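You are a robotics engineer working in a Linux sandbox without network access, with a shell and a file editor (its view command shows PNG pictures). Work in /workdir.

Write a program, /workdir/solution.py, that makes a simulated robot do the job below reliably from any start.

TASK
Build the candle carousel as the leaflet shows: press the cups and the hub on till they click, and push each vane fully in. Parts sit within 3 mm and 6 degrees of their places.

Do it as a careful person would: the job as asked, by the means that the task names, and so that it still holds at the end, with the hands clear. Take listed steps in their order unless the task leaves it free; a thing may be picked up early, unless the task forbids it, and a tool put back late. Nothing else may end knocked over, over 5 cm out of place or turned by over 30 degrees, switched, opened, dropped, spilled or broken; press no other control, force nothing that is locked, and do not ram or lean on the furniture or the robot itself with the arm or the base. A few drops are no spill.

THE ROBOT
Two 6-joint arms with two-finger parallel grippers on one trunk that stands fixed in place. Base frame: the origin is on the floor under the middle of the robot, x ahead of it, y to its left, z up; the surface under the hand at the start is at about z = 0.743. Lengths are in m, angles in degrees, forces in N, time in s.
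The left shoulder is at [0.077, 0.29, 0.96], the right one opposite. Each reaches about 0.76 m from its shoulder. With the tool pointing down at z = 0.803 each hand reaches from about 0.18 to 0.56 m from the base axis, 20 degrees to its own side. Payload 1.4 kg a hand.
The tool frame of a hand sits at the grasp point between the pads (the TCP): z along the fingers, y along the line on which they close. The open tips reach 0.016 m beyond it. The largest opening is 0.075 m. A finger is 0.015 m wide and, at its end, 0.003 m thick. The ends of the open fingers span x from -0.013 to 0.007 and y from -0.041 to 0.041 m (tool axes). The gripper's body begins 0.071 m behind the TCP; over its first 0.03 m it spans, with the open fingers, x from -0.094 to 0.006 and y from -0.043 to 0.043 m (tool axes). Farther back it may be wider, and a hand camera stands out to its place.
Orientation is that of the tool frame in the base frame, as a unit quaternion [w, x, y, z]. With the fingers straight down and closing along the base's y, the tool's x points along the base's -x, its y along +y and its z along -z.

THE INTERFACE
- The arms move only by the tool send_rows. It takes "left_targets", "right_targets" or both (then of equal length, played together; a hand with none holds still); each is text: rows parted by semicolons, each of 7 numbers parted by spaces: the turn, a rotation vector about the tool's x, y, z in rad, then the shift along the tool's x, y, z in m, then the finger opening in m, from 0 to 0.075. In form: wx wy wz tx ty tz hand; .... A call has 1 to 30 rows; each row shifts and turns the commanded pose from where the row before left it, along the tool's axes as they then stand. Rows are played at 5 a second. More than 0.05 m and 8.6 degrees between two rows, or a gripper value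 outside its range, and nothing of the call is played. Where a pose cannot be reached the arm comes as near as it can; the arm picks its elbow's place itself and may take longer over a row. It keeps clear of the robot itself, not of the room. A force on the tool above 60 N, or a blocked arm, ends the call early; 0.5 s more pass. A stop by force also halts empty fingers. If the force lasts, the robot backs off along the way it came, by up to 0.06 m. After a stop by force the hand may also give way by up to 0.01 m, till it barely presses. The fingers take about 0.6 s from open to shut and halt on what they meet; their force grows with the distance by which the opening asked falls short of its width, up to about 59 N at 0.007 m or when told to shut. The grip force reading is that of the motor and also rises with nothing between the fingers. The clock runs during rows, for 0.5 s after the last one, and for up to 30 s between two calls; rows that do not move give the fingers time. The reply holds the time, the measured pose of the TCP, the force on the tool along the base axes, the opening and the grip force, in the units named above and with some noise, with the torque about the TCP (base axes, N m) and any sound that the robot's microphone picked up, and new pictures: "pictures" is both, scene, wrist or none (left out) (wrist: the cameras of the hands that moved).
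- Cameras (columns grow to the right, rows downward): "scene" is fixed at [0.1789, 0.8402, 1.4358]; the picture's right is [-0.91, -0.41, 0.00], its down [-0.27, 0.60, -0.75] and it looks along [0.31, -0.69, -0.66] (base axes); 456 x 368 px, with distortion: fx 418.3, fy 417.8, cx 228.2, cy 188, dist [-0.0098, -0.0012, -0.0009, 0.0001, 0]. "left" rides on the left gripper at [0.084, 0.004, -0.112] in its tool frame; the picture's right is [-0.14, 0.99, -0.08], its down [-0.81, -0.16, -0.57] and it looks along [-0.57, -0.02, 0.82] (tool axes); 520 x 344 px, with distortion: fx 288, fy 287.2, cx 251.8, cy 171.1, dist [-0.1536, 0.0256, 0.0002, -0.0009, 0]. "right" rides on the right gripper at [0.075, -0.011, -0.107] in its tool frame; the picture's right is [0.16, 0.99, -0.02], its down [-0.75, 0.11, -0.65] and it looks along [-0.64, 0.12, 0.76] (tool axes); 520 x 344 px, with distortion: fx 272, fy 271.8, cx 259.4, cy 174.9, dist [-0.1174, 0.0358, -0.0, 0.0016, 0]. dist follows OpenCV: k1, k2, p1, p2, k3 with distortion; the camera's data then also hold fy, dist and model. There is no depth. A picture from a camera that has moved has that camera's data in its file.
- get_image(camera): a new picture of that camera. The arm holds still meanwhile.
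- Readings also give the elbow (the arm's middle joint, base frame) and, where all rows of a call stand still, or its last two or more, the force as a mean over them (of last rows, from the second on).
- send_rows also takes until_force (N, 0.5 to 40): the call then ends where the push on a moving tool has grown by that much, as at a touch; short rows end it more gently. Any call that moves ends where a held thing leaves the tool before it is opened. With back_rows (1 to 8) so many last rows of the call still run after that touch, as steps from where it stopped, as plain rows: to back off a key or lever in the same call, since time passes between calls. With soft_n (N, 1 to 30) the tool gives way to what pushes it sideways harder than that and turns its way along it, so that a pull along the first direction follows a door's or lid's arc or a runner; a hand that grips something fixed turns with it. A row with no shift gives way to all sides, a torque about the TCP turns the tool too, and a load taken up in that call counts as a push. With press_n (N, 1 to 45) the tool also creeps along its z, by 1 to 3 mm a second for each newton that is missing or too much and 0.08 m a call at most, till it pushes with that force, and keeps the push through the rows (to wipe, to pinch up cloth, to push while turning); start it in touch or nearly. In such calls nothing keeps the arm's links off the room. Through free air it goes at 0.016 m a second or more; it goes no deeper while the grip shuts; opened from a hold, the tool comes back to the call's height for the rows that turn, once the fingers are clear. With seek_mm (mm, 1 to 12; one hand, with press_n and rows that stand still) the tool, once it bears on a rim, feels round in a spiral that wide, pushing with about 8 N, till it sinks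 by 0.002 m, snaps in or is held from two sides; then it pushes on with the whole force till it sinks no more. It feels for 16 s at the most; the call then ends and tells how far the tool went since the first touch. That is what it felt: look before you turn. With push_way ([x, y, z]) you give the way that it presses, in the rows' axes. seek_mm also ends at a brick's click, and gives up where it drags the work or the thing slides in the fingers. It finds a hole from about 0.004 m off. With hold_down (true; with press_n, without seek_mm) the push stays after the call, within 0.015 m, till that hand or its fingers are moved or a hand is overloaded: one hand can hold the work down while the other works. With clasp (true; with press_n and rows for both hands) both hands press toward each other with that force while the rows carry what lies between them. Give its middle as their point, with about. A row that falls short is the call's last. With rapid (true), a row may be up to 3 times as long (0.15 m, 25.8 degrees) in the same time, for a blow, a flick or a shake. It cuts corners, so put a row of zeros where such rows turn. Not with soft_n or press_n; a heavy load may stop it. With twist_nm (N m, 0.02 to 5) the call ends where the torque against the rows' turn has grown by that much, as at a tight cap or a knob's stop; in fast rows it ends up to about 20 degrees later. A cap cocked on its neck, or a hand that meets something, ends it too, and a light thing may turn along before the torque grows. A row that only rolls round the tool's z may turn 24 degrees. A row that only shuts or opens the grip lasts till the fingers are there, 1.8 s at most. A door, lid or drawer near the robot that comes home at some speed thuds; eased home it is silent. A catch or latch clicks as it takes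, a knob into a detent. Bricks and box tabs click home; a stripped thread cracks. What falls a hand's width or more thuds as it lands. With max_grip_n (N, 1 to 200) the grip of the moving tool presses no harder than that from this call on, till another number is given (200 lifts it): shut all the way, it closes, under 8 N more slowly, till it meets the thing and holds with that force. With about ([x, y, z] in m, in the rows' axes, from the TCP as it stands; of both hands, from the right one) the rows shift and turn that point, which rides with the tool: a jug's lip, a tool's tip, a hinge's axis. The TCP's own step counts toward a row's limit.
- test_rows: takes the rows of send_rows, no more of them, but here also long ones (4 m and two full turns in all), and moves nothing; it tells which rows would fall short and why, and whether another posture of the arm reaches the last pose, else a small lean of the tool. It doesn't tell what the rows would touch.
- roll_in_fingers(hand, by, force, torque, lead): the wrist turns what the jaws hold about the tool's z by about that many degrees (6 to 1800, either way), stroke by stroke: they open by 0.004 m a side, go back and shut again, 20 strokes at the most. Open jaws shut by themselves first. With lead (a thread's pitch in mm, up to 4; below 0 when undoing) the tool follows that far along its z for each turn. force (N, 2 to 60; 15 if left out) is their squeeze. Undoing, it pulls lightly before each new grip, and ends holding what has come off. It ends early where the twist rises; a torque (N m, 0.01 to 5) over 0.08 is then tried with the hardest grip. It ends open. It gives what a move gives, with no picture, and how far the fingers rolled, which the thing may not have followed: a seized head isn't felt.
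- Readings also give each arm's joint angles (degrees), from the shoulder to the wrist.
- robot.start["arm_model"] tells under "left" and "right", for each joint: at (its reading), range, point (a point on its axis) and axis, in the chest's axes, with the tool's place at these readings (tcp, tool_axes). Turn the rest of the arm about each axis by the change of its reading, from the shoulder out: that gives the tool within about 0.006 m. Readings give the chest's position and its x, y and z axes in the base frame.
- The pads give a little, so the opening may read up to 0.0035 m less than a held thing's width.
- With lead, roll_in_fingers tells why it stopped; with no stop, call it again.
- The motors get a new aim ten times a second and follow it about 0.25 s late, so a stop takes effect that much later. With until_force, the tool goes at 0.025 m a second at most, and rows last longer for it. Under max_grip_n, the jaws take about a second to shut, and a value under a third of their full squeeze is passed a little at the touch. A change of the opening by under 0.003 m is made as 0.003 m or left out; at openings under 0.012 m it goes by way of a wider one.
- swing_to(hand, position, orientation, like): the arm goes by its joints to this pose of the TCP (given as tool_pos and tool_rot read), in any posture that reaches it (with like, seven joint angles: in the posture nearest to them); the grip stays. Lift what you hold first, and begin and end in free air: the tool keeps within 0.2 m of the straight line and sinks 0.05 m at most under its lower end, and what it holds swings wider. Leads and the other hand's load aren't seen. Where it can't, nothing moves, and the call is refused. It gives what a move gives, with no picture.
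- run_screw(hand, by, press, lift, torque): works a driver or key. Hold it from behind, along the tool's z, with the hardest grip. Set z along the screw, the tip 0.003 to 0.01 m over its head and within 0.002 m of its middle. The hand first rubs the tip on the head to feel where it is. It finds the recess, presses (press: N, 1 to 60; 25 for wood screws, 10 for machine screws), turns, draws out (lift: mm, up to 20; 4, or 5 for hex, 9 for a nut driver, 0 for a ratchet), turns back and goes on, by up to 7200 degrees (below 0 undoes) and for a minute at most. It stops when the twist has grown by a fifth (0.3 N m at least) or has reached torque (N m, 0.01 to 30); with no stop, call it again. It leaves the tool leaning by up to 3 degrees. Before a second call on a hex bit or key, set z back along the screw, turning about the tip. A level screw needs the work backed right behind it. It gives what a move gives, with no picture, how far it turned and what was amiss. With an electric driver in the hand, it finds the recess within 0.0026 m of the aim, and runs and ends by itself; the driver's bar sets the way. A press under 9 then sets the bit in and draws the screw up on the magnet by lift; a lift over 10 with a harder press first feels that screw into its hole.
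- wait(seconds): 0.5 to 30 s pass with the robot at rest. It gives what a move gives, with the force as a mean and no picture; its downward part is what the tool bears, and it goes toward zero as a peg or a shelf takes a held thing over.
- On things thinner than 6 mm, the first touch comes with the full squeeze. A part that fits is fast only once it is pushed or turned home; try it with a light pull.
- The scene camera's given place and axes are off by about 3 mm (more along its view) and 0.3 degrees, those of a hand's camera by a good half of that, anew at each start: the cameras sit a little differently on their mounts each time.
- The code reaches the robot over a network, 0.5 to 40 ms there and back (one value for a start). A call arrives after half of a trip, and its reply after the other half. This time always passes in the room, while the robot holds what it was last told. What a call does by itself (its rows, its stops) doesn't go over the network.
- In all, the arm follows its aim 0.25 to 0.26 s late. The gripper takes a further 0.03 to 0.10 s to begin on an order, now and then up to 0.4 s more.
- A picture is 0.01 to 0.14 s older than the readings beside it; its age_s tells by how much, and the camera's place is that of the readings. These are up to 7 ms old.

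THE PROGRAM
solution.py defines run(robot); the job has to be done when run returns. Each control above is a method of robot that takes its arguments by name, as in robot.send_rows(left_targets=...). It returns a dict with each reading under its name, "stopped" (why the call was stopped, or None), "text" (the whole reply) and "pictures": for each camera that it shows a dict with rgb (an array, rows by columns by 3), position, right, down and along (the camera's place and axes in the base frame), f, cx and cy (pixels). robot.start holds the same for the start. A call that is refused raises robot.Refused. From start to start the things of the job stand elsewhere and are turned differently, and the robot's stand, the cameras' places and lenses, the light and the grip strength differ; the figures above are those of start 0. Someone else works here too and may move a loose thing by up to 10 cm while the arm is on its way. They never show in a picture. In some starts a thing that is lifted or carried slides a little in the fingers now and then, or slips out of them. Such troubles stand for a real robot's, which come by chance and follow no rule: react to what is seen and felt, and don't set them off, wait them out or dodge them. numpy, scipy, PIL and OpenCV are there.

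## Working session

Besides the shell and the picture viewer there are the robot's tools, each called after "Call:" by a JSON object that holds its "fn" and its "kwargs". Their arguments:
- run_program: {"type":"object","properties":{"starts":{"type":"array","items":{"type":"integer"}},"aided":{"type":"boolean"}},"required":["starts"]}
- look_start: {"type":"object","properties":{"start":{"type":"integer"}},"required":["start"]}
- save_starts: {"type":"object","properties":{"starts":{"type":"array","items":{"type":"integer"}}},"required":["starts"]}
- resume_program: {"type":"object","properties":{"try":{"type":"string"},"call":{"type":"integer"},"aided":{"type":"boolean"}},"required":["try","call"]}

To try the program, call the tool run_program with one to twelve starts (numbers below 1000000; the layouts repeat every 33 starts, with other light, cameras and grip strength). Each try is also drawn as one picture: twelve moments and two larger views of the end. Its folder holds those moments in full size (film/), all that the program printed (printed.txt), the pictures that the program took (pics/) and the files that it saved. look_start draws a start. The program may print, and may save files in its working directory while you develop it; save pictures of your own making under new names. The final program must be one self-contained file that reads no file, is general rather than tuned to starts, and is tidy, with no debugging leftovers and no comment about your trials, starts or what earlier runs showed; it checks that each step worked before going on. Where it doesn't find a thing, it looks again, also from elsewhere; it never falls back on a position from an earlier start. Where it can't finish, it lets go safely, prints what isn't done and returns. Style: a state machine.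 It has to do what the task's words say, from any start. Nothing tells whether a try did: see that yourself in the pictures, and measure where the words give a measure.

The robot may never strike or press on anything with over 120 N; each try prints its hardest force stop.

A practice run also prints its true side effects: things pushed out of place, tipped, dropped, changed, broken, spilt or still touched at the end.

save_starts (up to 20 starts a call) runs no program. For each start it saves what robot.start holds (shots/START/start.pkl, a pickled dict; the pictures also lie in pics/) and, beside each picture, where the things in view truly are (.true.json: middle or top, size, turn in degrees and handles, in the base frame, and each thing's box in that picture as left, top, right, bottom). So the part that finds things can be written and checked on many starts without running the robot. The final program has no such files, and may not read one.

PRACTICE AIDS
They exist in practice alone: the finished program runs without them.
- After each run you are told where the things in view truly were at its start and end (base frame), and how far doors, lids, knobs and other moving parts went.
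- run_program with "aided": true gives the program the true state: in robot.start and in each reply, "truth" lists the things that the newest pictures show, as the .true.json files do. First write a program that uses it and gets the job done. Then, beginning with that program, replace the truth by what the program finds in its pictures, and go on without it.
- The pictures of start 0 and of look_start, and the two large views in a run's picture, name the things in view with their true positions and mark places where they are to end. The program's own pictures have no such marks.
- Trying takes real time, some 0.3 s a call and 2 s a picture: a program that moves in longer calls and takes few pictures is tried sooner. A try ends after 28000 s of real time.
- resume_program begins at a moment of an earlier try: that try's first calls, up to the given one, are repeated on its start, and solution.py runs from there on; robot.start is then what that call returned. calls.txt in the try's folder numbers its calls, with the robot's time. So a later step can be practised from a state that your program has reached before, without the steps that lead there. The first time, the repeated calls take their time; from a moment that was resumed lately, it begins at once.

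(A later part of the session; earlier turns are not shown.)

```bash
cd /workdir && cat src/c_parts.py
```

```text
# ---------------------------------------------------------------------------
# The kit's parts, each made of convex pieces, and how they are fitted to pictures.
# ---------------------------------------------------------------------------

def redness(colour):
    return (colour[..., 0] - colour[..., 1]) / (colour[..., 0] + colour[..., 1] + 10)


def greenness(colour):
    return -redness(colour)


def yellowness(colour):
    return (colour[..., 1] - colour[..., 2]) / (colour[..., 1] + colour[..., 2] + 10)


def lightness(colour):
    return 0.5 * np.log(colour.sum(-1) + 30)


def darkness(colour):
    return -lightness(colour)


class Piece:
    """A convex body or a flat face. Its cue is a measure of colour that is higher on it than beside it."""

    def __init__(self, corners, cue=None, weight=1.0, facing=None):
        self.corners, self.cue, self.weight, self.facing = np.array(corners, float) * MM, cue, weight, facing
        self.planes = np.unique(ConvexHull(self.corners).equations.round(6), axis=0) if facing is None else None

    def hides(self, points, eye):
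        start = points @ self.planes[:, :3].T + self.planes[:, 3] + 0.3 * MM
        rate = (eye - points) @ self.planes[:, :3].T + 1e-12
        cross = -start / rate
        return np.where(rate < 0, cross, 0).max(1) < np.where(rate > 0, cross, 1).min(1)

    def skin(self, step=2.5 * MM):
        low, high = self.corners.min(0), self.corners.max(0)
        axes = [np.linspace(a, b, int((b - a) / step) + 2) for a, b in zip(low, high)]
        grid = np.stack(np.meshgrid(*axes), -1).reshape(-1, 3)
        outside = grid @ self.planes[:, :3].T + self.planes[:, 3]
        gap, face = outside.max(1), outside.argmax(1)
        return (grid - gap[:, None] * self.planes[face, :3])[abs(gap) < step / 2]


def turned(*profile, at=(0, 0, 0)):
    """The corners of a round body, from its (radius, height) pairs in mm."""
    count = 4 * int(2.5 * np.sqrt(max(radius for radius, _ in profile)))
    return np.concatenate([ring(np.arange(count) * 2 * np.pi / count, radius, height) for radius, height in profile]) + at


def slab(outline, *heights):
    return [(x, y, z) for z in heights for x, y, *_ in outline]


STUDS = ring(np.arange(4) * 90 * DEG, 90, 18)
PEGS = ring(np.arange(3) * 120 * DEG, 43, 8)
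SLOT_SLANT = 35 * DEG
SLOTS = [turn(EZ, a) @ pose((36, 0, 14), EX * SLOT_SLANT) for a in np.arange(6) * 60 * DEG]
HEXAGON = ring((np.arange(6) + 0.5) * 60 * DEG, 41.57)
BLADE = [(x, y * way) for x, y in [(22, 8), (86, 22), (96, 19), (100, 11)] for way in (1, -1)]
TAB = [(x, y * way) for x, y in [(0, 6.5), (2, 8), (22, 8)] for way in (1, -1)]

SHAPES = {
    "foot": [Piece(turned((112, 0), (112, 14), (108.3, 18)), darkness, 0.6), Piece(turned((10.8, 18), (10.8, 23.6)), yellowness),
             Piece(turned((2.7, 23.6), (2.7, 73), (1.7, 74)))]
            + [Piece(turned((2.7, 0), (2.7, 6), (2.1, 7), at=stud), yellowness, 2.0) for stud in STUDS],
    "cup": [Piece(turned((11, 0), (11, 12)), yellowness, 0.7), Piece(turned((18, 12), (18, 13)), yellowness),
            Piece(turned((11.5, 13), (11.5, 28)), None, 0.7), Piece(turned((9.7, 28)), darkness, 0.7, EZ)],
    "candle": [Piece(turned((8.2, 0), (9, 1), (9, 60), (4.3, 68.2)), redness)],
    "spindle": [Piece(turned((62, 0), (62, 8)), None, 0.5), Piece(turned((62, 8)), facing=EZ), Piece(turned((9, 8), (9, 188), (7.5, 190))),
                Piece(turned((3.9, 190), (3.9, 203), (2.8, 204.2)))]
               + [Piece(turned((2.5, 0), (2.5, 7), (1.8, 8), at=peg), yellowness, 2.0) for peg in PEGS],
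    "fir": [Piece(turned((9, 0), (9, 12.1)), None, 0.5), Piece(turned((14.5, 12.1), (14.5, 21.2), (8.8, 30.5)), greenness),
            Piece(turned((12.1, 30.5), (5.8, 43.6)), greenness), Piece(turned((8.5, 43.6), (0.9, 61.7)), greenness)],
    "hub": [Piece(slab(HEXAGON, 0, 28), None, 0.5), Piece(slab(HEXAGON, 28), facing=EZ),
            Piece(turned((11, 28), (11, 44), (8.9, 49.3), (3, 52.4)), redness)]
           + [Piece(carry(slot, slab([(0, -7.8), (0, 7.8)], -2.3, 2.3)), darkness, 2.0, slot[:3, 0]) for slot in SLOTS],
    "vane": [Piece(slab(outline, -2, 2), None, 0.5) for outline in (BLADE, TAB)]
            + [Piece(slab(outline, z), lightness, 1.0, EZ * np.sign(z)) for outline in (BLADE, TAB) for z in (-2, 2)],
}
SKINS = {kind: np.concatenate([p.skin() for p in pieces if p.planes is not None]) for kind, pieces in SHAPES.items()}

Fitting = namedtuple("Fitting", "count base places outward depth clicks")
FITTINGS = {
    "cup": Fitting(4, "foot", pose(STUDS), EZ, 7, True),
    "candle": Fitting(4, "cup", [pose(14 * EZ)], EZ, 14, False),
    "spindle": Fitting(1, "foot", [pose(24 * EZ)], EZ, 50, False),
    "fir": Fitting(3, "spindle", pose(PEGS), EZ, 8, False),
    "hub": Fitting(1, "spindle", [pose(190 * EZ)], EZ, 14, True),
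    "vane": Fitting(6, "hub", SLOTS @ pose(-20.4 * EX), EX, 20.4, False),
}


class Seat:
    """The place for a part on another one, or (with no base) on the table."""

    def __init__(self, kind, base, local):
        self.kind, self.base, self.local, self.part = kind, base, local, None

    @property
    def pose(self):
        return self.base.pose @ nudged(self.local, self.local[:3, 3] * (self.base.scale * MM - 1)) if self.base else self.local

    @property
    def outward(self):
        return self.pose[:3, :3] @ FITTINGS[self.kind].outward if self.base else EZ

    @property
    def depth(self):
        return FITTINGS[self.kind].depth * self.base.scale * MM if self.base else 0.0

    @property
    def mouth(self):
        return self.pose[:3, 3] + self.outward * self.depth

    def way_left(self, part):
        return (part.place - self.pose[:3, 3]) @ self.outward

    @property
    def entrance(self):
        """Points that have to be seen to bring a part in."""
        across = np.cross(self.outward, EX + EZ / 3)
        return self.mouth + ring(range(6), 7 * MM, 4 * MM) @ [unit(across), unit(np.cross(self.outward, across)), self.outward]


class Part:
    def __init__(self, kind, at, scale):
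        self.kind, self._pose, self.scale = kind, at, scale
        self.seat, self.missed = None, 0
        self.seats = [Seat(name, self, local) for name, fitting in FITTINGS.items() if fitting.base == kind for local in fitting.places]

    @property
    def pose(self):
        return self._pose

    @pose.setter
    def pose(self, at):
        for rider in self.riders():
            rider.pose = at @ inverse(self._pose) @ rider.pose
        self._pose = at

    def riders(self):
        return [seat.part for seat in self.seats if seat.part]

    def family(self):
        return [self] + [member for rider in self.riders() for member in rider.family()]

    @property
    def place(self):
        return self.pose[:3, 3]

    def point(self, local):
        """Where a point of the part's drawing (in metres) is."""
        return carry(self.pose, np.asarray(local) * self.scale)

    def middle(self):
        return self.point(SKINS[self.kind].mean(0))

    def skin(self):
        return self.point(SKINS[self.kind])

    def hides(self, points, eye):
        points, eye = (carry(inverse(self.pose), p) / self.scale for p in (points, eye))
        hidden, along = np.zeros(len(points), bool), unit(eye - points)
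        for piece in SHAPES[self.kind]:
            centre = piece.corners.mean(0)
            near = length(np.cross(centre - points, along)) < length(piece.corners - centre).max()
            if piece.planes is not None and near.any():
                hidden[near] |= piece.hides(points[near], eye)
        return hidden


def outline_of(part, view, others=(), spacing=3.0):
    """The visible points of the part's outlines: places, pixels, outward normals and piece numbers."""
    found = [(np.zeros((0, 3)), np.zeros((0, 3)), np.zeros(0, int))]
    for number, piece in enumerate(SHAPES[part.kind]):
        corners = part.point(piece.corners)
        local = (corners - view.eye) @ view.camera[:3, :3]
        away = piece.facing is not None and unit(view.eye - corners.mean(0)) @ part.pose[:3, :3] @ piece.facing < 0.15
        corners, local = corners[local[:, 2] > 0.02], local[local[:, 2] > 0.02]
        if away or not piece.weight or len(corners) < 3:
            continue
        flat = local[:, :2] / local[:, 2:] * view.focal
        loop = cv2.convexHull(flat.astype(np.float32), returnPoints=False).ravel()
        loop = np.r_[loop, loop[0]]
        run = np.r_[0, np.cumsum(np.minimum(length(np.diff(flat[loop], axis=0)), 400))]
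        count = int(np.clip(run[-1] / spacing, 10, 150))
        marks = np.interp((np.arange(count) + 0.5) / count * run[-1], run, np.arange(len(loop)))
        edge = np.minimum(marks.astype(int), len(loop) - 2)
        along = corners[loop[edge + 1]] - corners[loop[edge]]
        found.append((corners[loop[edge]] + (marks - edge)[:, None] * along, unit(along), np.full(count, number)))
    points, along, numbers = (np.concatenate(column) for column in zip(*found))
    pixels = view.project(points)
    seen = sample(view.free, pixels) > 4
    if part.kind == "vane":
        seen &= abs(carry(inverse(part.pose), points)[:, 0] / part.scale - BLADE[0][0] * MM) > 0.01 * MM
    for other in {part, *others}:
        seen[seen] = ~other.hides(points[seen], view.eye)
    normals = unit(view.project(points + along * 0.1 * MM) - pixels)[:, ::-1] * (1, -1)
    return points[seen], pixels[seen], normals[seen], numbers[seen]


def edge_profiles(part, view, pixels, normals, numbers, reach):
    """How much like the part's edge the picture is at each half pixel along each normal, from 0 to 1."""
    steps = np.arange(-2 * reach - 4, 2 * reach + 5) / 2
    line = pixels[:, None] + normals[:, None] * steps[:, None]
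    aside = (normals[:, ::-1] * (0.6, -0.6))[:, None]
    one, two = sample(view.colour, line + aside), sample(view.colour, line - aside)
    colour = (one + two) / 2
    gain = colour / (colour.mean(1, keepdims=True) + 1)
    light = colour * gain / 2
    slope = length(light[:, 5:-3] - light[:, 3:-5]) - 0.5 * length((one - two) * gain)[:, 4:-4]
    slope = np.maximum(slope, 0) * (sample(view.free, line[:, 4:-4]) > 3)
    for number, piece in enumerate(SHAPES[part.kind]):
        if piece.cue:
            cue = piece.cue(colour[numbers == number])
            slope[numbers == number] *= np.clip((cue[:, :-8] - cue[:, 8:]) / 0.08, 0.05, 1)
    return slope / (slope + 8)


def freedoms(shift, tilt=(0, 0, 0), growth=0.0, axes=np.eye(3)):
    """The ways in which a pose is in doubt (mm and degrees along the axes), as columns."""
    doubt = np.diag(np.r_[np.multiply(shift, MM), np.multiply(tilt, DEG), growth])
    doubt[:6] = np.kron(np.eye(2), axes) @ doubt[:6]
    return doubt[:, doubt.any(0)]


def best_shift(profiles, rates, weights, reach):
    """A search for the change of pose that brings most of an outline onto edges."""
    random = np.random.default_rng(0)
    centres, rows = np.zeros((1, rates.shape[1])), np.arange(len(profiles))
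    for spread, blur in ((1.3, 3.0), (0.5, 2.0), (0.2, 1.5), (0.08, 1.0)):
        soft = np.pad(ndimage.gaussian_filter1d(profiles, blur, axis=1) - profiles.mean(1, keepdims=True), ((0, 0), (1, 1)))
        tries = np.r_[centres, centres[random.integers(len(centres), size=400)] + spread * random.standard_normal((400, rates.shape[1]))]
        index = np.clip(np.round(2 * (tries @ rates.T + reach)).astype(int) + 1, 0, soft.shape[1] - 1)
        merit = soft[rows, index] @ weights / weights.sum() - 0.002 * (tries ** 2).sum(1)
        centres = tries[np.argsort(-merit)[:8]]
    return centres[0]


def fit(doubts, views, others=(), slack=0.7 * MM):
    """Move the parts, each within its freedoms, till their outlines lie on the pictures' edges.

    Each camera may be off by slack. For each part, gives the share of its outline that found an edge.
    """
    if not views:
        return [0.0] * len(doubts)
    parts, starts = list(doubts), np.cumsum([0] + [ways.shape[1] for ways in doubts.values()])
    state = np.zeros(starts[-1] + 6 * len(views))
    origins = [(part.pose, part.scale, part.middle()) for part in parts]
    cameras, views = [view.camera for view in views], [copy.copy(view) for view in views]
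    for stage in range(3):
        rates, lines, weights, owners = [], [], [], []
        for (i, part), (j, view) in itertools.product(enumerate(parts), enumerate(views)):
            points, pixels, normals, numbers = outline_of(part, view, [*parts, *others])
            pull = ((view.project(points[:, None] + np.eye(3) * 1e-5) - pixels[:, None]) * normals[:, None]).sum(2) / 1e-5
            rate = np.zeros((len(points), len(state)))
            twist = np.c_[pull, np.cross(points - part.middle(), pull), ((points - part.place) * pull).sum(1)]
            rate[:, starts[i]:starts[i + 1]] = twist @ doubts[part]
            rate[:, starts[-1] + 6 * j:starts[-1] + 6 * j + 6] = -slack * np.c_[pull, 3 * np.cross(points - view.eye, pull)]
            rates.append(rate)
            lines.append((part, view, pixels, normals, numbers))
            weights.append(np.array([piece.weight for piece in SHAPES[part.kind]])[numbers])
            owners.append(np.full(len(points), i))
        rates, weights, owners = (np.concatenate(column) for column in (rates, weights, owners))
        if len(rates) < 8:
            return [0.0] * len(parts)
        reach = 4 if stage else int(np.clip(3 * np.percentile(length(rates), 90), 4, 45))
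        profiles = np.concatenate([edge_profiles(*line, reach) for line in lines])
        steps, rows, change = np.arange(-2 * reach, 2 * reach + 1) / 2, np.arange(len(rates)), np.zeros(len(state))
        for i in range(len(parts) if stage == 0 else 0):
            mine = np.flatnonzero(owners == i)
            mine, columns = mine[::len(mine) // 700 + 1], slice(starts[i], starts[i + 1])
            if len(mine) >= 8:
                change[columns] = best_shift(profiles[mine], rates[mine, columns], weights[mine], reach)
        peaks = profiles * (profiles >= ndimage.maximum_filter1d(profiles, 3, axis=1))
        for width in ((2.5, 2.0, 1.5), (2.0, 1.5, 1.2), (1.2, 1.0))[stage]:
            now = rates @ change
            best = (peaks ** 2 * np.exp(-0.5 * ((steps - now[:, None]) / width) ** 2))[:, 1:-1].argmax(1) + 1
            before, here, after = (profiles[rows, best + k] for k in (-1, 0, 1))
            edge = steps[best] + np.clip(0.25 * (after - before) / np.maximum(2 * here - before - after, 1e-6), -0.25, 0.25)
            match = np.clip(2.5 * peaks[rows, best] - 0.3, 0, 1) / (1 + ((edge - now) / width) ** 4)
            firm = rates.T * (2 * weights * match)
            change = np.linalg.solve(firm @ rates + np.eye(len(state)), firm @ edge - state)
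        state += change
        for i, (part, (first, scale, middle)) in enumerate(zip(parts, origins)):
            twist = doubts[part] @ state[starts[i]:starts[i + 1]]
            part.pose, part.scale = pose(middle + twist[:3], twist[3:6]) @ pose(-middle) @ first, scale * (1 + twist[6])
        for view, camera, twist in zip(views, cameras, slack * state[starts[-1]:].reshape(-1, 6)):
            view.camera = nudged(camera, twist[:3], 3 * twist[3:])
    return [(weights * match)[owners == i].sum() / (weights[owners == i].sum() + 5) for i in range(len(parts))]
```

```bash
cd /workdir && cat src/d_arm.py src/e_plan.py dev/hook.py
```

```text
# ---------------------------------------------------------------------------
# Driving the arms. Poses are true ones; only an arm's aim and read_tool are in the motors' terms.
# ---------------------------------------------------------------------------

STIFFNESS = np.array([80, 80, 80, 10, 10, 10])
FRICTION_LAG = np.array([0.15, 0.31, 0.16, 0.16, 0.19, 0.16]) * DEG
GIVE = 0.22 * MM
WIDE_OPEN = 0.075
PINCH = np.array([3, 0, 14]) * MM
HAND_PIECES = [Piece(corners / MM) for corners in (FINGER_TIP, FINGER_ROOT, PALM)]
FINGER_SKIN = np.r_[FINGER_TIP, HAND_PIECES[0].skin(5 * MM), HAND_PIECES[1].skin(9 * MM)]
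LINK_BALLS = [(6, np.mgrid[-86:0:12, -36:37:12, -79:-78].reshape(3, -1).T * MM, 14),
              (6, np.linspace((-44, 0, -105), (-44, 0, -190), 6) * MM, 32), (6, [(-0.08, 0, -0.1)], 20),
              (3, np.linspace((74, 0, 45), (74, 0, 80), 3) * MM, 40), (3, np.linspace((0, 0, 0), (50, 0, 50), 3) * MM, 40),
              (2, np.linspace((0, 0, 45), (245, 0, 60), 9) * MM, 40)]


def hand_hides(tool, width, points, eye):
    points, eye = carry(inverse(tool), points), carry(inverse(tool), eye)
    hidden = HAND_PIECES[2].hides(points, eye)
    for piece, way in itertools.product(HAND_PIECES[:2], (1, -1)):
        hidden |= piece.hides(points * (1, way, 1) - EY * width / 2, eye * (1, way, 1) - EY * width / 2)
    return hidden


def line(start, goal, step):
    count = int(max(length(goal[:3, 3] - start[:3, 3]), 0.15 * length(rotvec_of(goal @ inverse(start)))) / step) + 1
    return np.array([between(start, goal, k / count) for k in range(count + 1)])


class Setback(Exception):
    """A step did not work; the scene has to be looked at anew."""


class Arm:
    def __init__(self, robot, side, arms):
        self.robot, self.side, self.arms = robot, side, arms
        self.calibration = Calibration(side)
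        self.angles, self.play, self.trim = None, np.zeros(6), np.zeros(6)
        self._note(robot.start)
        self.aim, self.opening = None, WIDE_OPEN
        self.held, self.hold = None, None
        self.sounds = ""
        picture = robot.start["pictures"][side]
        self.lens = carry(inverse(self.read_tool), picture["position"])

    @property
    def other(self):
        return next(arm for arm in self.arms if arm is not self)

    @property
    def tool(self):
        return self.calibration.correction(self.angles, self.play) @ self.read_tool

    @property
    def posture(self):
        return self.calibration.posture(self.tool)[0]

    def bearing(self, place):
        return heading(place - shoulder(self.side))

    def reaches(self, poses, margin=2 * DEG):
        return self.calibration.posture(np.asarray(poses))[1] > margin

    def balls(self, width):
        """Balls that cover the arm: the link, centre and radius of each."""
        camera = self.lens + (0.006, 0, -0.012)
        groups = [(6, (FINGER_SKIN + EY * width / 2) * (1, way, 1), 0.5) for way in (1, -1)]
        groups += [(6, [camera], 20), (6, np.linspace((-0.015, 0, -0.125), camera, 10), 12)] + LINK_BALLS
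        return [np.concatenate(column) for column in zip(*[
            (np.full(len(centres), link), centres, np.full(len(centres), radius * MM)) for link, centres, radius in groups])]

    def balls_at(self, posture):
        links, centres, radii = self.balls(self.width)
        frames = self.calibration.frames(posture)[links]
        return np.einsum("nij,nj->ni", frames[:, :3, :3], centres) + frames[:, :3, 3], radii

    def hides(self, points, eye):
        if length(carry(self.tool, self.lens) - eye) < 0.02:
            return np.zeros(len(points), bool)
        return hand_hides(self.tool, self.width, points, eye)

    def _note(self, reply):
        w, x, y, z = reply[self.side + "_tool_rot"]
        self.read_tool = pose(reply[self.side + "_tool_pos"], Rotation.from_quat([x, y, z, w]).as_rotvec())
        before, self.angles = self.angles, posture_for(self.side, self.read_tool)[0]
        if before is not None:
            self.play = np.clip(self.play + (self.angles - before) / (0.135 * DEG), -1, 1)
        self.width = reply[self.side + "_gripper_width"]
        self.force = np.array(reply.get(self.side + "_mean force", reply[self.side + "_contact_force"]))

    def _call(self, name, **arguments):
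        try:
            reply = getattr(self.robot, name)(**arguments)
        except self.robot.Refused as refusal:
            self.aim = None
            raise Setback(f"{name} was refused: {refusal}") from refusal
        for arm in self.arms:
            arm._note(reply)
            if arm.held:
                arm.held.pose = arm.tool @ arm.hold
        self.sounds += " ".join(str(value) for key, value in reply.items() if key == "heard")
        return reply

    def relax(self):
        """Aim at the place where the tool is. This also makes the aim known again after a stop."""
        aim = self.read_tool
        x, y, z, w = Rotation.from_matrix(aim[:3, :3]).as_quat()
        self._call("swing_to", hand=self.side, position=aim[:3, 3].tolist(), orientation=[w, x, y, z])
        self.aim = aim

    def drive(self, postures):
        """Play motor postures, one a row."""
        if self.aim is None:
            self.relax()
        rows = []
        for goal in tool_at(self.side, postures):
            start, step = self.aim, inverse(self.aim) @ goal
            count = int(max(length(step[:3, 3]) / 0.048, length(rotvec_of(step)) / (8.3 * DEG))) + 1
            for k in range(count):
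                step = inverse(self.aim) @ between(start, goal, (k + 1) / count)
                row = np.r_[rotvec_of(step), step[:3, 3], self.opening].round(4)
                self.aim = self.aim @ pose(row[3:6], row[:3])
                rows.append(" ".join(f"{value:.4f}" for value in row))
        for first in range(0, len(rows), 30):
            reply = self._call("send_rows", **{self.side + "_targets": "; ".join(rows[first:first + 30])})
            trouble = reply["stopped"] or next((key for key in reply if "out of reach" in key), None)
            if trouble:
                self.aim = self.other.aim = None
                raise Setback(trouble)

    def stay(self, rows=2):
        if self.aim is None:
            self.relax()
        self.drive([posture_for(self.side, self.aim)[0]] * rows)

    def follow(self, postures):
        """Pass through true postures, leading each joint by what its friction takes."""
        ways = np.clip(np.diff(postures, axis=0, prepend=[self.posture]) / (0.18 * DEG), -1, 1)
        motors = [self.calibration.motor_angles(posture, way) for posture, way in zip(postures, ways)]
        self.drive(motors + FRICTION_LAG * ways + self.trim)

    def glide(self, goal, step=12 * MM):
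        """Move the tool on a straight line."""
        self.follow(self.calibration.posture(line(self.tool, goal, step)[1:])[0])

    def settle(self, goal, within=1.0 * MM, tries=5):
        """Bring the tool to the goal more closely than friction lets one move do."""
        for _ in range(tries):
            self.glide(goal)
            if length(self.tool[:3, 3] - goal[:3, 3]) < within:
                return
            self.trim = np.clip(self.trim + 0.3 * (self.calibration.posture(goal)[0] - self.posture), -DEG, DEG)

    def bend(self, posture):
        """How far beyond their places the joints must aim for the fingertips to push down with one newton."""
        frames = link_frames(self.side, posture)
        levers = (frames[..., 6:, :, :] @ pose(PINCH))[..., :3, 3] - frames[..., :6, :3, 3]
        return -np.cross(joint_axes(frames), levers)[..., 2] / STIFFNESS

    def lasting_push(self, posture):
        """The force with which the arm can go on pushing down without counting as blocked."""
        ahead = inverse(tool_at(self.side, posture)) @ tool_at(self.side, posture + 35 * self.bend(posture))
        angle = Rotation.from_matrix(ahead[..., :3, :3]).magnitude()
        return 35 / np.maximum(length(ahead[..., :3, 3]) / 0.195, angle / (37 * DEG))

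    def push(self, at, forces, rocking=0.0):
        """Push down with one force a row, while a torque of the given size circles to work the part in."""
        posture = self.calibration.posture(at)[0]
        torques = ring(0.8 * np.arange(len(forces)), rocking) @ joint_axes(link_frames(self.side, posture)).T
        self.drive(self.calibration.motor_angles(posture, self.play) + np.outer(forces, self.bend(posture)) + torques / STIFFNESS)

    def ease(self):
        """Take the load off the tool without moving it."""
        for _ in range(2):
            self.drive([self.angles] * 2)

    def fingers(self, opening):
        self.opening = float(np.clip(opening, 0, WIDE_OPEN))
        self.stay(4)

    def spread(self):
        """Empty fingers open wide with the next move, out of the camera's way."""
        self.opening = self.opening if self.held else WIDE_OPEN

    def look(self):
        self.stay(1)
        return View(self.robot.get_image(camera=self.side)["pictures"][self.side], self)


# ---------------------------------------------------------------------------
# Finding free ways for an arm.
# ---------------------------------------------------------------------------

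BODY_SECTIONS = [((-1, -1), (0.125, 0.95)), ((-1, 0.74), (0.175, 0.86))]
ARM_GAP = 22 * MM
ROOMY = 25 * MM


class Space:
    """The room that one arm has, with given finger width and load, among things and the other arm."""

    def __init__(self, arm, floor, cruise, parts, clutter, other_posture):
        self.arm, self.floor, self.cruise, self.parts = arm, floor, cruise, parts
        things = np.concatenate([clutter] + [part.skin() for part in parts])
        voxels = np.floor(things / (7 * MM)) @ (1, 1e3, 1e6)
        self.fine, self.coarse = (cKDTree(cloud, balanced_tree=False) for cloud in (things, things[np.unique(voxels, return_index=True)[1]]))
        centres, radii = arm.other.balls_at(other_posture)
        self.other = [(cKDTree(centres[radii == radius]), radius + ARM_GAP) for radius in set(radii)]
        self.other_box = centres.min(0) - 0.13, centres.max(0) + 0.13
        self.load(max(arm.width, arm.opening), arm.held, arm.hold)

    def load(self, width, part=None, hold=None):
        self.links, self.centres, self.radii = self.arm.balls(width)
        if part:
            skin = carry(hold, SKINS[part.kind][::len(SKINS[part.kind]) // 250] * part.scale)
            self.links, self.radii = np.r_[self.links, [6] * len(skin)], np.r_[self.radii, [0] * len(skin)]
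            self.centres = np.r_[self.centres, skin]
        return self

    def _spread(self, postures):
        """Where the balls are, and how far their centres are from the robot's trunk and the arm's own upper half."""
        links = self.arm.calibration.frames(postures)
        centres = np.empty((len(links), len(self.links), 3))
        for link in np.unique(self.links):
            mine = self.links == link
            centres[:, mine] = self.centres[mine] @ links[:, link, :3, :3].transpose(0, 2, 1) + links[:, None, link, :3, 3]
        upper = (centres - links[:, None, 1, :3, 3]) @ links[:, 1, :3, :3]
        upper[..., 2] -= np.clip(upper[..., 2], 0, LINKS[1, 2])
        own = [length(upper) - 55 * MM] + [length(centres[..., ::2] - centres[..., ::2].clip(*box)) for box in BODY_SECTIONS]
        return centres, np.where(self.links == 6, np.min(own, 0), np.inf)

    def allows(self, aims):
        """Whether the motors may be aimed at these postures."""
        return joint_margin(aims).min() > 0 and (self._spread(aims)[1] > self.radii).all()

    def gaps(self, postures, enough=ROOMY):
        """How far the arm is from touching anything in each posture, as far as that is less than enough."""
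        centres, own = self._spread(postures)
        gaps = np.minimum(centres[..., 2] - self.floor, own)
        thin, close = np.broadcast_to(self.radii < 5 * MM, gaps.shape), (centres == centres.clip(*self.other_box)).all(2)
        checks = [(self.fine, 0, thin, MM), (self.coarse, MM, ~thin, 0.04)] + [(*cloud, close, 0.04) for cloud in self.other]
        for tree, extra, chosen, largest in checks:
            if chosen.any():
                gaps[chosen] = np.minimum(gaps[chosen], tree.query(centres[chosen], distance_upper_bound=enough + extra + largest)[0] - extra)
        return np.minimum((gaps - self.radii).min(1), enough)

    def gap(self, *poses, enough=ROOMY):
        postures, margins = self.arm.calibration.posture(np.array(poses))
        return self.gaps(postures, enough).min() if margins.min() > 2 * DEG else -1.0

    def hidden(self, points, tool):
        """The share of the points that parts hide from the hand's camera."""
        return np.any([part.hides(points, carry(tool, self.arm.lens)) for part in self.parts], 0).mean()

    def lowness(self, postures):
        """How far the hand or its load is below the height at which it should travel."""
        tools, mine = self.arm.calibration.frames(postures)[:, 6, 2], self.links == 6
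        return np.maximum(self.cruise - tools[:, 3] - (tools[:, :3] @ self.centres[mine].T - self.radii[mine]).min(1), 0)

    def above(self, tool, height):
        """A pose of the tool that is up to this much higher, with a free straight way to it."""
        inward, need = unit((shoulder(self.arm.side) - tool[:3, 3]) * (1, 1, 0)), min(self.gap(tool) - MM, 5 * MM)
        for share, back in itertools.product((1, 0.6, 0.3), (0, 0.4, 0.8)):
            higher = nudged(tool, share * height * (EZ + back * inward))
            if self.arm.reaches(higher) and self.gap(*line(tool, higher, 0.012)[1:]) > need:
                return higher
        return tool

    def route(self, start, goal):
        """Postures, one a row, that lead from start to goal; near both, the way may be as narrow and low as it is there."""
        def distance(a, b):
            return length((a - b) * (0.45, 0.45, 0.35, 0.22, 0.17, 0.12))

        def steps(a, b, stride):
            return np.linspace(a, b, int(distance(a, b) / stride) + 2)[1:]

        def free(a, b):
            postures = steps(a, b, 0.015)
            away = np.c_[distance(postures, start), distance(postures, goal)]
            need = np.minimum((end_gaps + 0.12 * away).min(1), ROOMY) - 2 * MM
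            batches = np.array_split(random.permutation(len(postures)), len(postures) // 8 + 1)
            return ((self.lowness(postures) < np.maximum(end_lows - climb * away, 0).max(1) + 0.02).all()
                    and all((self.gaps(postures[batch]) > need[batch]).all() for batch in batches))

        end_gaps, end_lows, climb = self.gaps([start, goal]), self.lowness([start, goal]), 0.4
        random = np.random.default_rng(0)
        trees, way = [[[start]], [[goal]]], [start, goal] if free(start, goal) else None
        for n in range(0 if way else 1500):
            climb -= 0.001
            mine, theirs = trees[n % 2], trees[1 - n % 2]
            lure = start + (goal - start) * random.random()
            lure[1:3] += ((-10 * DEG, 0) - lure[1:3]) * random.random()
            lure = np.clip(lure + random.normal(0, min(5 + n / 10, 30) * DEG, 6), JOINT_LOW + 8 * DEG, JOINT_HIGH - 8 * DEG)
            branch = mine[distance(np.array([branch[-1] for branch in mine]), lure).argmin()]
            via = steps(branch[-1], lure, random.uniform(0.03, 0.2))[0]
            if abs(via[1:4].sum() - 60 * DEG) < 90 * DEG and via[2] > -60 * DEG and free(branch[-1], via):
                mine.append(branch + [via])
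                rest = theirs[distance(np.array([branch[-1] for branch in theirs]), via).argmin()]
                if free(via, rest[-1]):
                    way = (mine[-1] + rest[::-1])[::-1 if n % 2 else 1]
                    break
        if way is None:
            raise Setback(f"no free way for the {self.arm.side} arm")
        for i in range(len(way) - 2, 0, -1):
            if free(way[i - 1], way[i + 1]):
                del way[i]
        return np.concatenate([steps(a, b, 0.03) for a, b in zip(way, way[1:])])


import pickle, time, sys, traceback
np.set_printoptions(precision=1, suppress=True, linewidth=200)
OUT = open('dev.txt', 'w'); VF = open('views.pkl', 'wb'); NOW = dict(t=0, calls=0, views=0)
def say(*a): _print(*a, file=OUT, flush=True)
_print = print
def print(*a): _print(*a); say('##', *a)
def snapshot(B): return [(p.kind, p.pose, p.scale, p.seat and (B.parts.index(p.seat.base), p.seat.base.seats.index(p.seat))) for p in B.parts]
def vanes(T):
    T = T.get('things') if isinstance(T, dict) else T
    if not T: return
    at = lambda t: np.array(t['centre']) * 1000
    c = [at(t) for t in T if 'hub' in t['name']] or [at(t) for t in T if 'spindle' in t['name']]; V = [at(t) - c[0] for t in T if c and 'vane' in t['name'] and at(t)[2] > 900 and length((at(t) - c[0])[:2]) < 85]
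    if V: say('      true vanes', 'hub' * any('hub' in t['name'] for t in T), *['%.0f:%.1f' % (heading(v) / DEG, length(v[:2]) - 65.6 * NOW['B'].bench.scale) for v in sorted(V, key=heading)])
def look(self):
    self.stay(1); r = self.robot.get_image(camera=self.side); v = View(r['pictures'][self.side], self); v.truth = r.get('truth'); vanes(v.truth); v.number = NOW['views']; NOW['views'] += 1; NOW['calls'] += 1
    d = {k: x for k, x in v.__dict__.items() if k not in ('colour', 'free', 'calibration', 'rgb')}; d['side'] = self.side; d['parts'] = snapshot(NOW['B'].bench)
    d['other'] = (self.other.tool, self.other.width); pickle.dump(d, VF); VF.flush(); return v
Arm.look = look
_call = Arm._call
def call(self, name, **a):
    r = _call(self, name, **a); NOW['t'] = r['time_s']; NOW['calls'] += 1
    odd = {k: v for k, v in r.items() if k not in self.robot.start and 'mean' not in k and 'allow' not in k and k not in ('truth', 'stops so far')}
    if odd: say('   !!', r['time_s'], odd)
    return r
Arm._call = call
_fit = fit
def fit(doubts, views, *a, **k):
    who = sys._getframe(1).f_code.co_name; before = [p.pose for p in doubts]; s = _fit(doubts, views, *a, **k)
    if who in ('confirm', 'measure', 'sight', 'check_hold', 'audit') or (who == 'likeness' and s[0] < 0.36 and sys._getframe(3).f_code.co_name in ('confirm', 'look')) or (who == 'find_standing' and NOW['views'] > 28):
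        say('      fit', who, [v.number for v in views], *['%s %.2f %s %s' % (p.kind, x, (p.pose - b)[:3, 3] * 1000, rotvec_of(p.pose @ inverse(b)) / DEG) for p, b, x in zip(doubts, before, s)])
    return s
_push = Arm.push
def push(self, at, forces, rocking=0.0):
    _push(self, at, forces, rocking); say('      push %.0f %.1f left %.1f' % (max(forces), rocking, NOW['B'].way_left() * 1000), self.force)
Arm.push = push
_follow_turn = follow_turn
def follow_turn(part, views, others):
    b = part.pose; _follow_turn(part, views, others)
    if part.seats: say('      turn', part.kind, '%.1f' % (rotvec_of(part.pose @ inverse(b))[2] / DEG))
def wrap_state(name):
    f = getattr(Builder, name)
    def g(self):
        NOW['B'] = self; B = self.bench
        if name == 'choose':
            pickle.dump(dict(parts=snapshot(B), cals={a.side: a.calibration.values for a in B.arms}, site=self.planner.site, **{k: getattr(B, k) for k in ('clutter', 'table', 'scale', 'borders', 'rails')}), open('state_%d.pkl' % NOW['calls'], 'wb'))
        n = f(self); x = ''
        if name == 'choose' and n == self.approach:
            j = self.job; T = j.part.pose @ j.grip.tool; G = j.goal.pose if j.manner == 'carry' else T if j.goal is None else j.goal
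            x = 'JOB %s %s %s %s -> %s%s pitch %.0f cost %.1f' % (j.manner, j.arm.side, j.part.kind, j.part.place * 1000, G[:3, 3] * 1000, ' turn %.0f' % (rotvec_of(G @ inverse(j.part.pose))[2] / DEG) if j.manner == 'slide' else '', np.arccos(-T[2, 2]) / DEG, j.grip.cost)
        elif name == 'grasp': x = 'width %.1f of %.1f' % (self.arm.width * 1000, self.job.grip.width * 1000)
        elif name == 'approach': x = 'miss %s' % ((inverse(self.part.pose @ self.job.grip.tool) @ self.arm.tool)[:3, 3] * 1000)
        elif name == 'audit': x = str(np.array([p.seat.way_left(p) for p in B.all('vane')]) * 1000) + str(np.array([heading(p.seat.outward) for p in B.all('vane')]) / DEG)
        elif name in ('search', 'survey'): x = 'parts %d' % len(B.parts)
        elif name == 'carry': D = self.arm.hold @ self.job.grip.tool; x = 'hold %s %s' % ((carry(D, PINCH) - PINCH) * 1000, rotvec_of(D) / DEG)
        elif name in ('sight', 'align', 'insert', 'press', 'insert_vane'): x = rel(self)
        say(('' if name == 'choose' else '  ') + name, 't%.0f c%d' % (NOW['t'], NOW['calls']), x); return n
    g.__name__ = name; setattr(Builder, name, g)
def rel(b):
    S = b.seat.pose @ b.spin; D = inverse(S) @ b.part.pose; R = np.eye(3) if b.part.kind == 'vane' else S[:3, :3]
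    return 'rel %s %s' % (R @ D[:3, 3] * 1000, R @ rotvec_of(D) / DEG)
_measure = Builder.measure
def measure(self, *a): s = _measure(self, *a); say('    seen', rel(self)); return s
Builder.measure = measure
for name in 'survey search choose approach grasp slide lift carry set_down sight align insert press insert_vane back_out release review inspect recover finish audit rake prod regrip'.split():
    if hasattr(Builder, name): wrap_state(name)
def resume(robot, path):
    S = pickle.load(open('/workdir/runs/' + path, 'rb')); robot.start['pictures'] = {s: robot.get_image(camera=s)['pictures'][s] for s in SIDES}; b = NOW['B'] = Builder(robot); B = b.bench
    for A in B.arms: A.calibration.adopt(S['cals'][A.side]); A.opening = A.width
    B.parts = [Part(*p[:3]) for p in S['parts']]; b.planner.site = S['site']; b.tours = 1
    for p, q in zip(B.parts, S['parts']):
        if q[3]: p.seat = B.parts[q[3][0]].seats[q[3][1]]; p.seat.part = p
    for k in ('clutter', 'table', 'scale', 'borders', 'rails'): setattr(B, k, S[k])
    survey = b.survey
    def first(): b.survey = survey; return b.choose
    b.survey = first; return b
```

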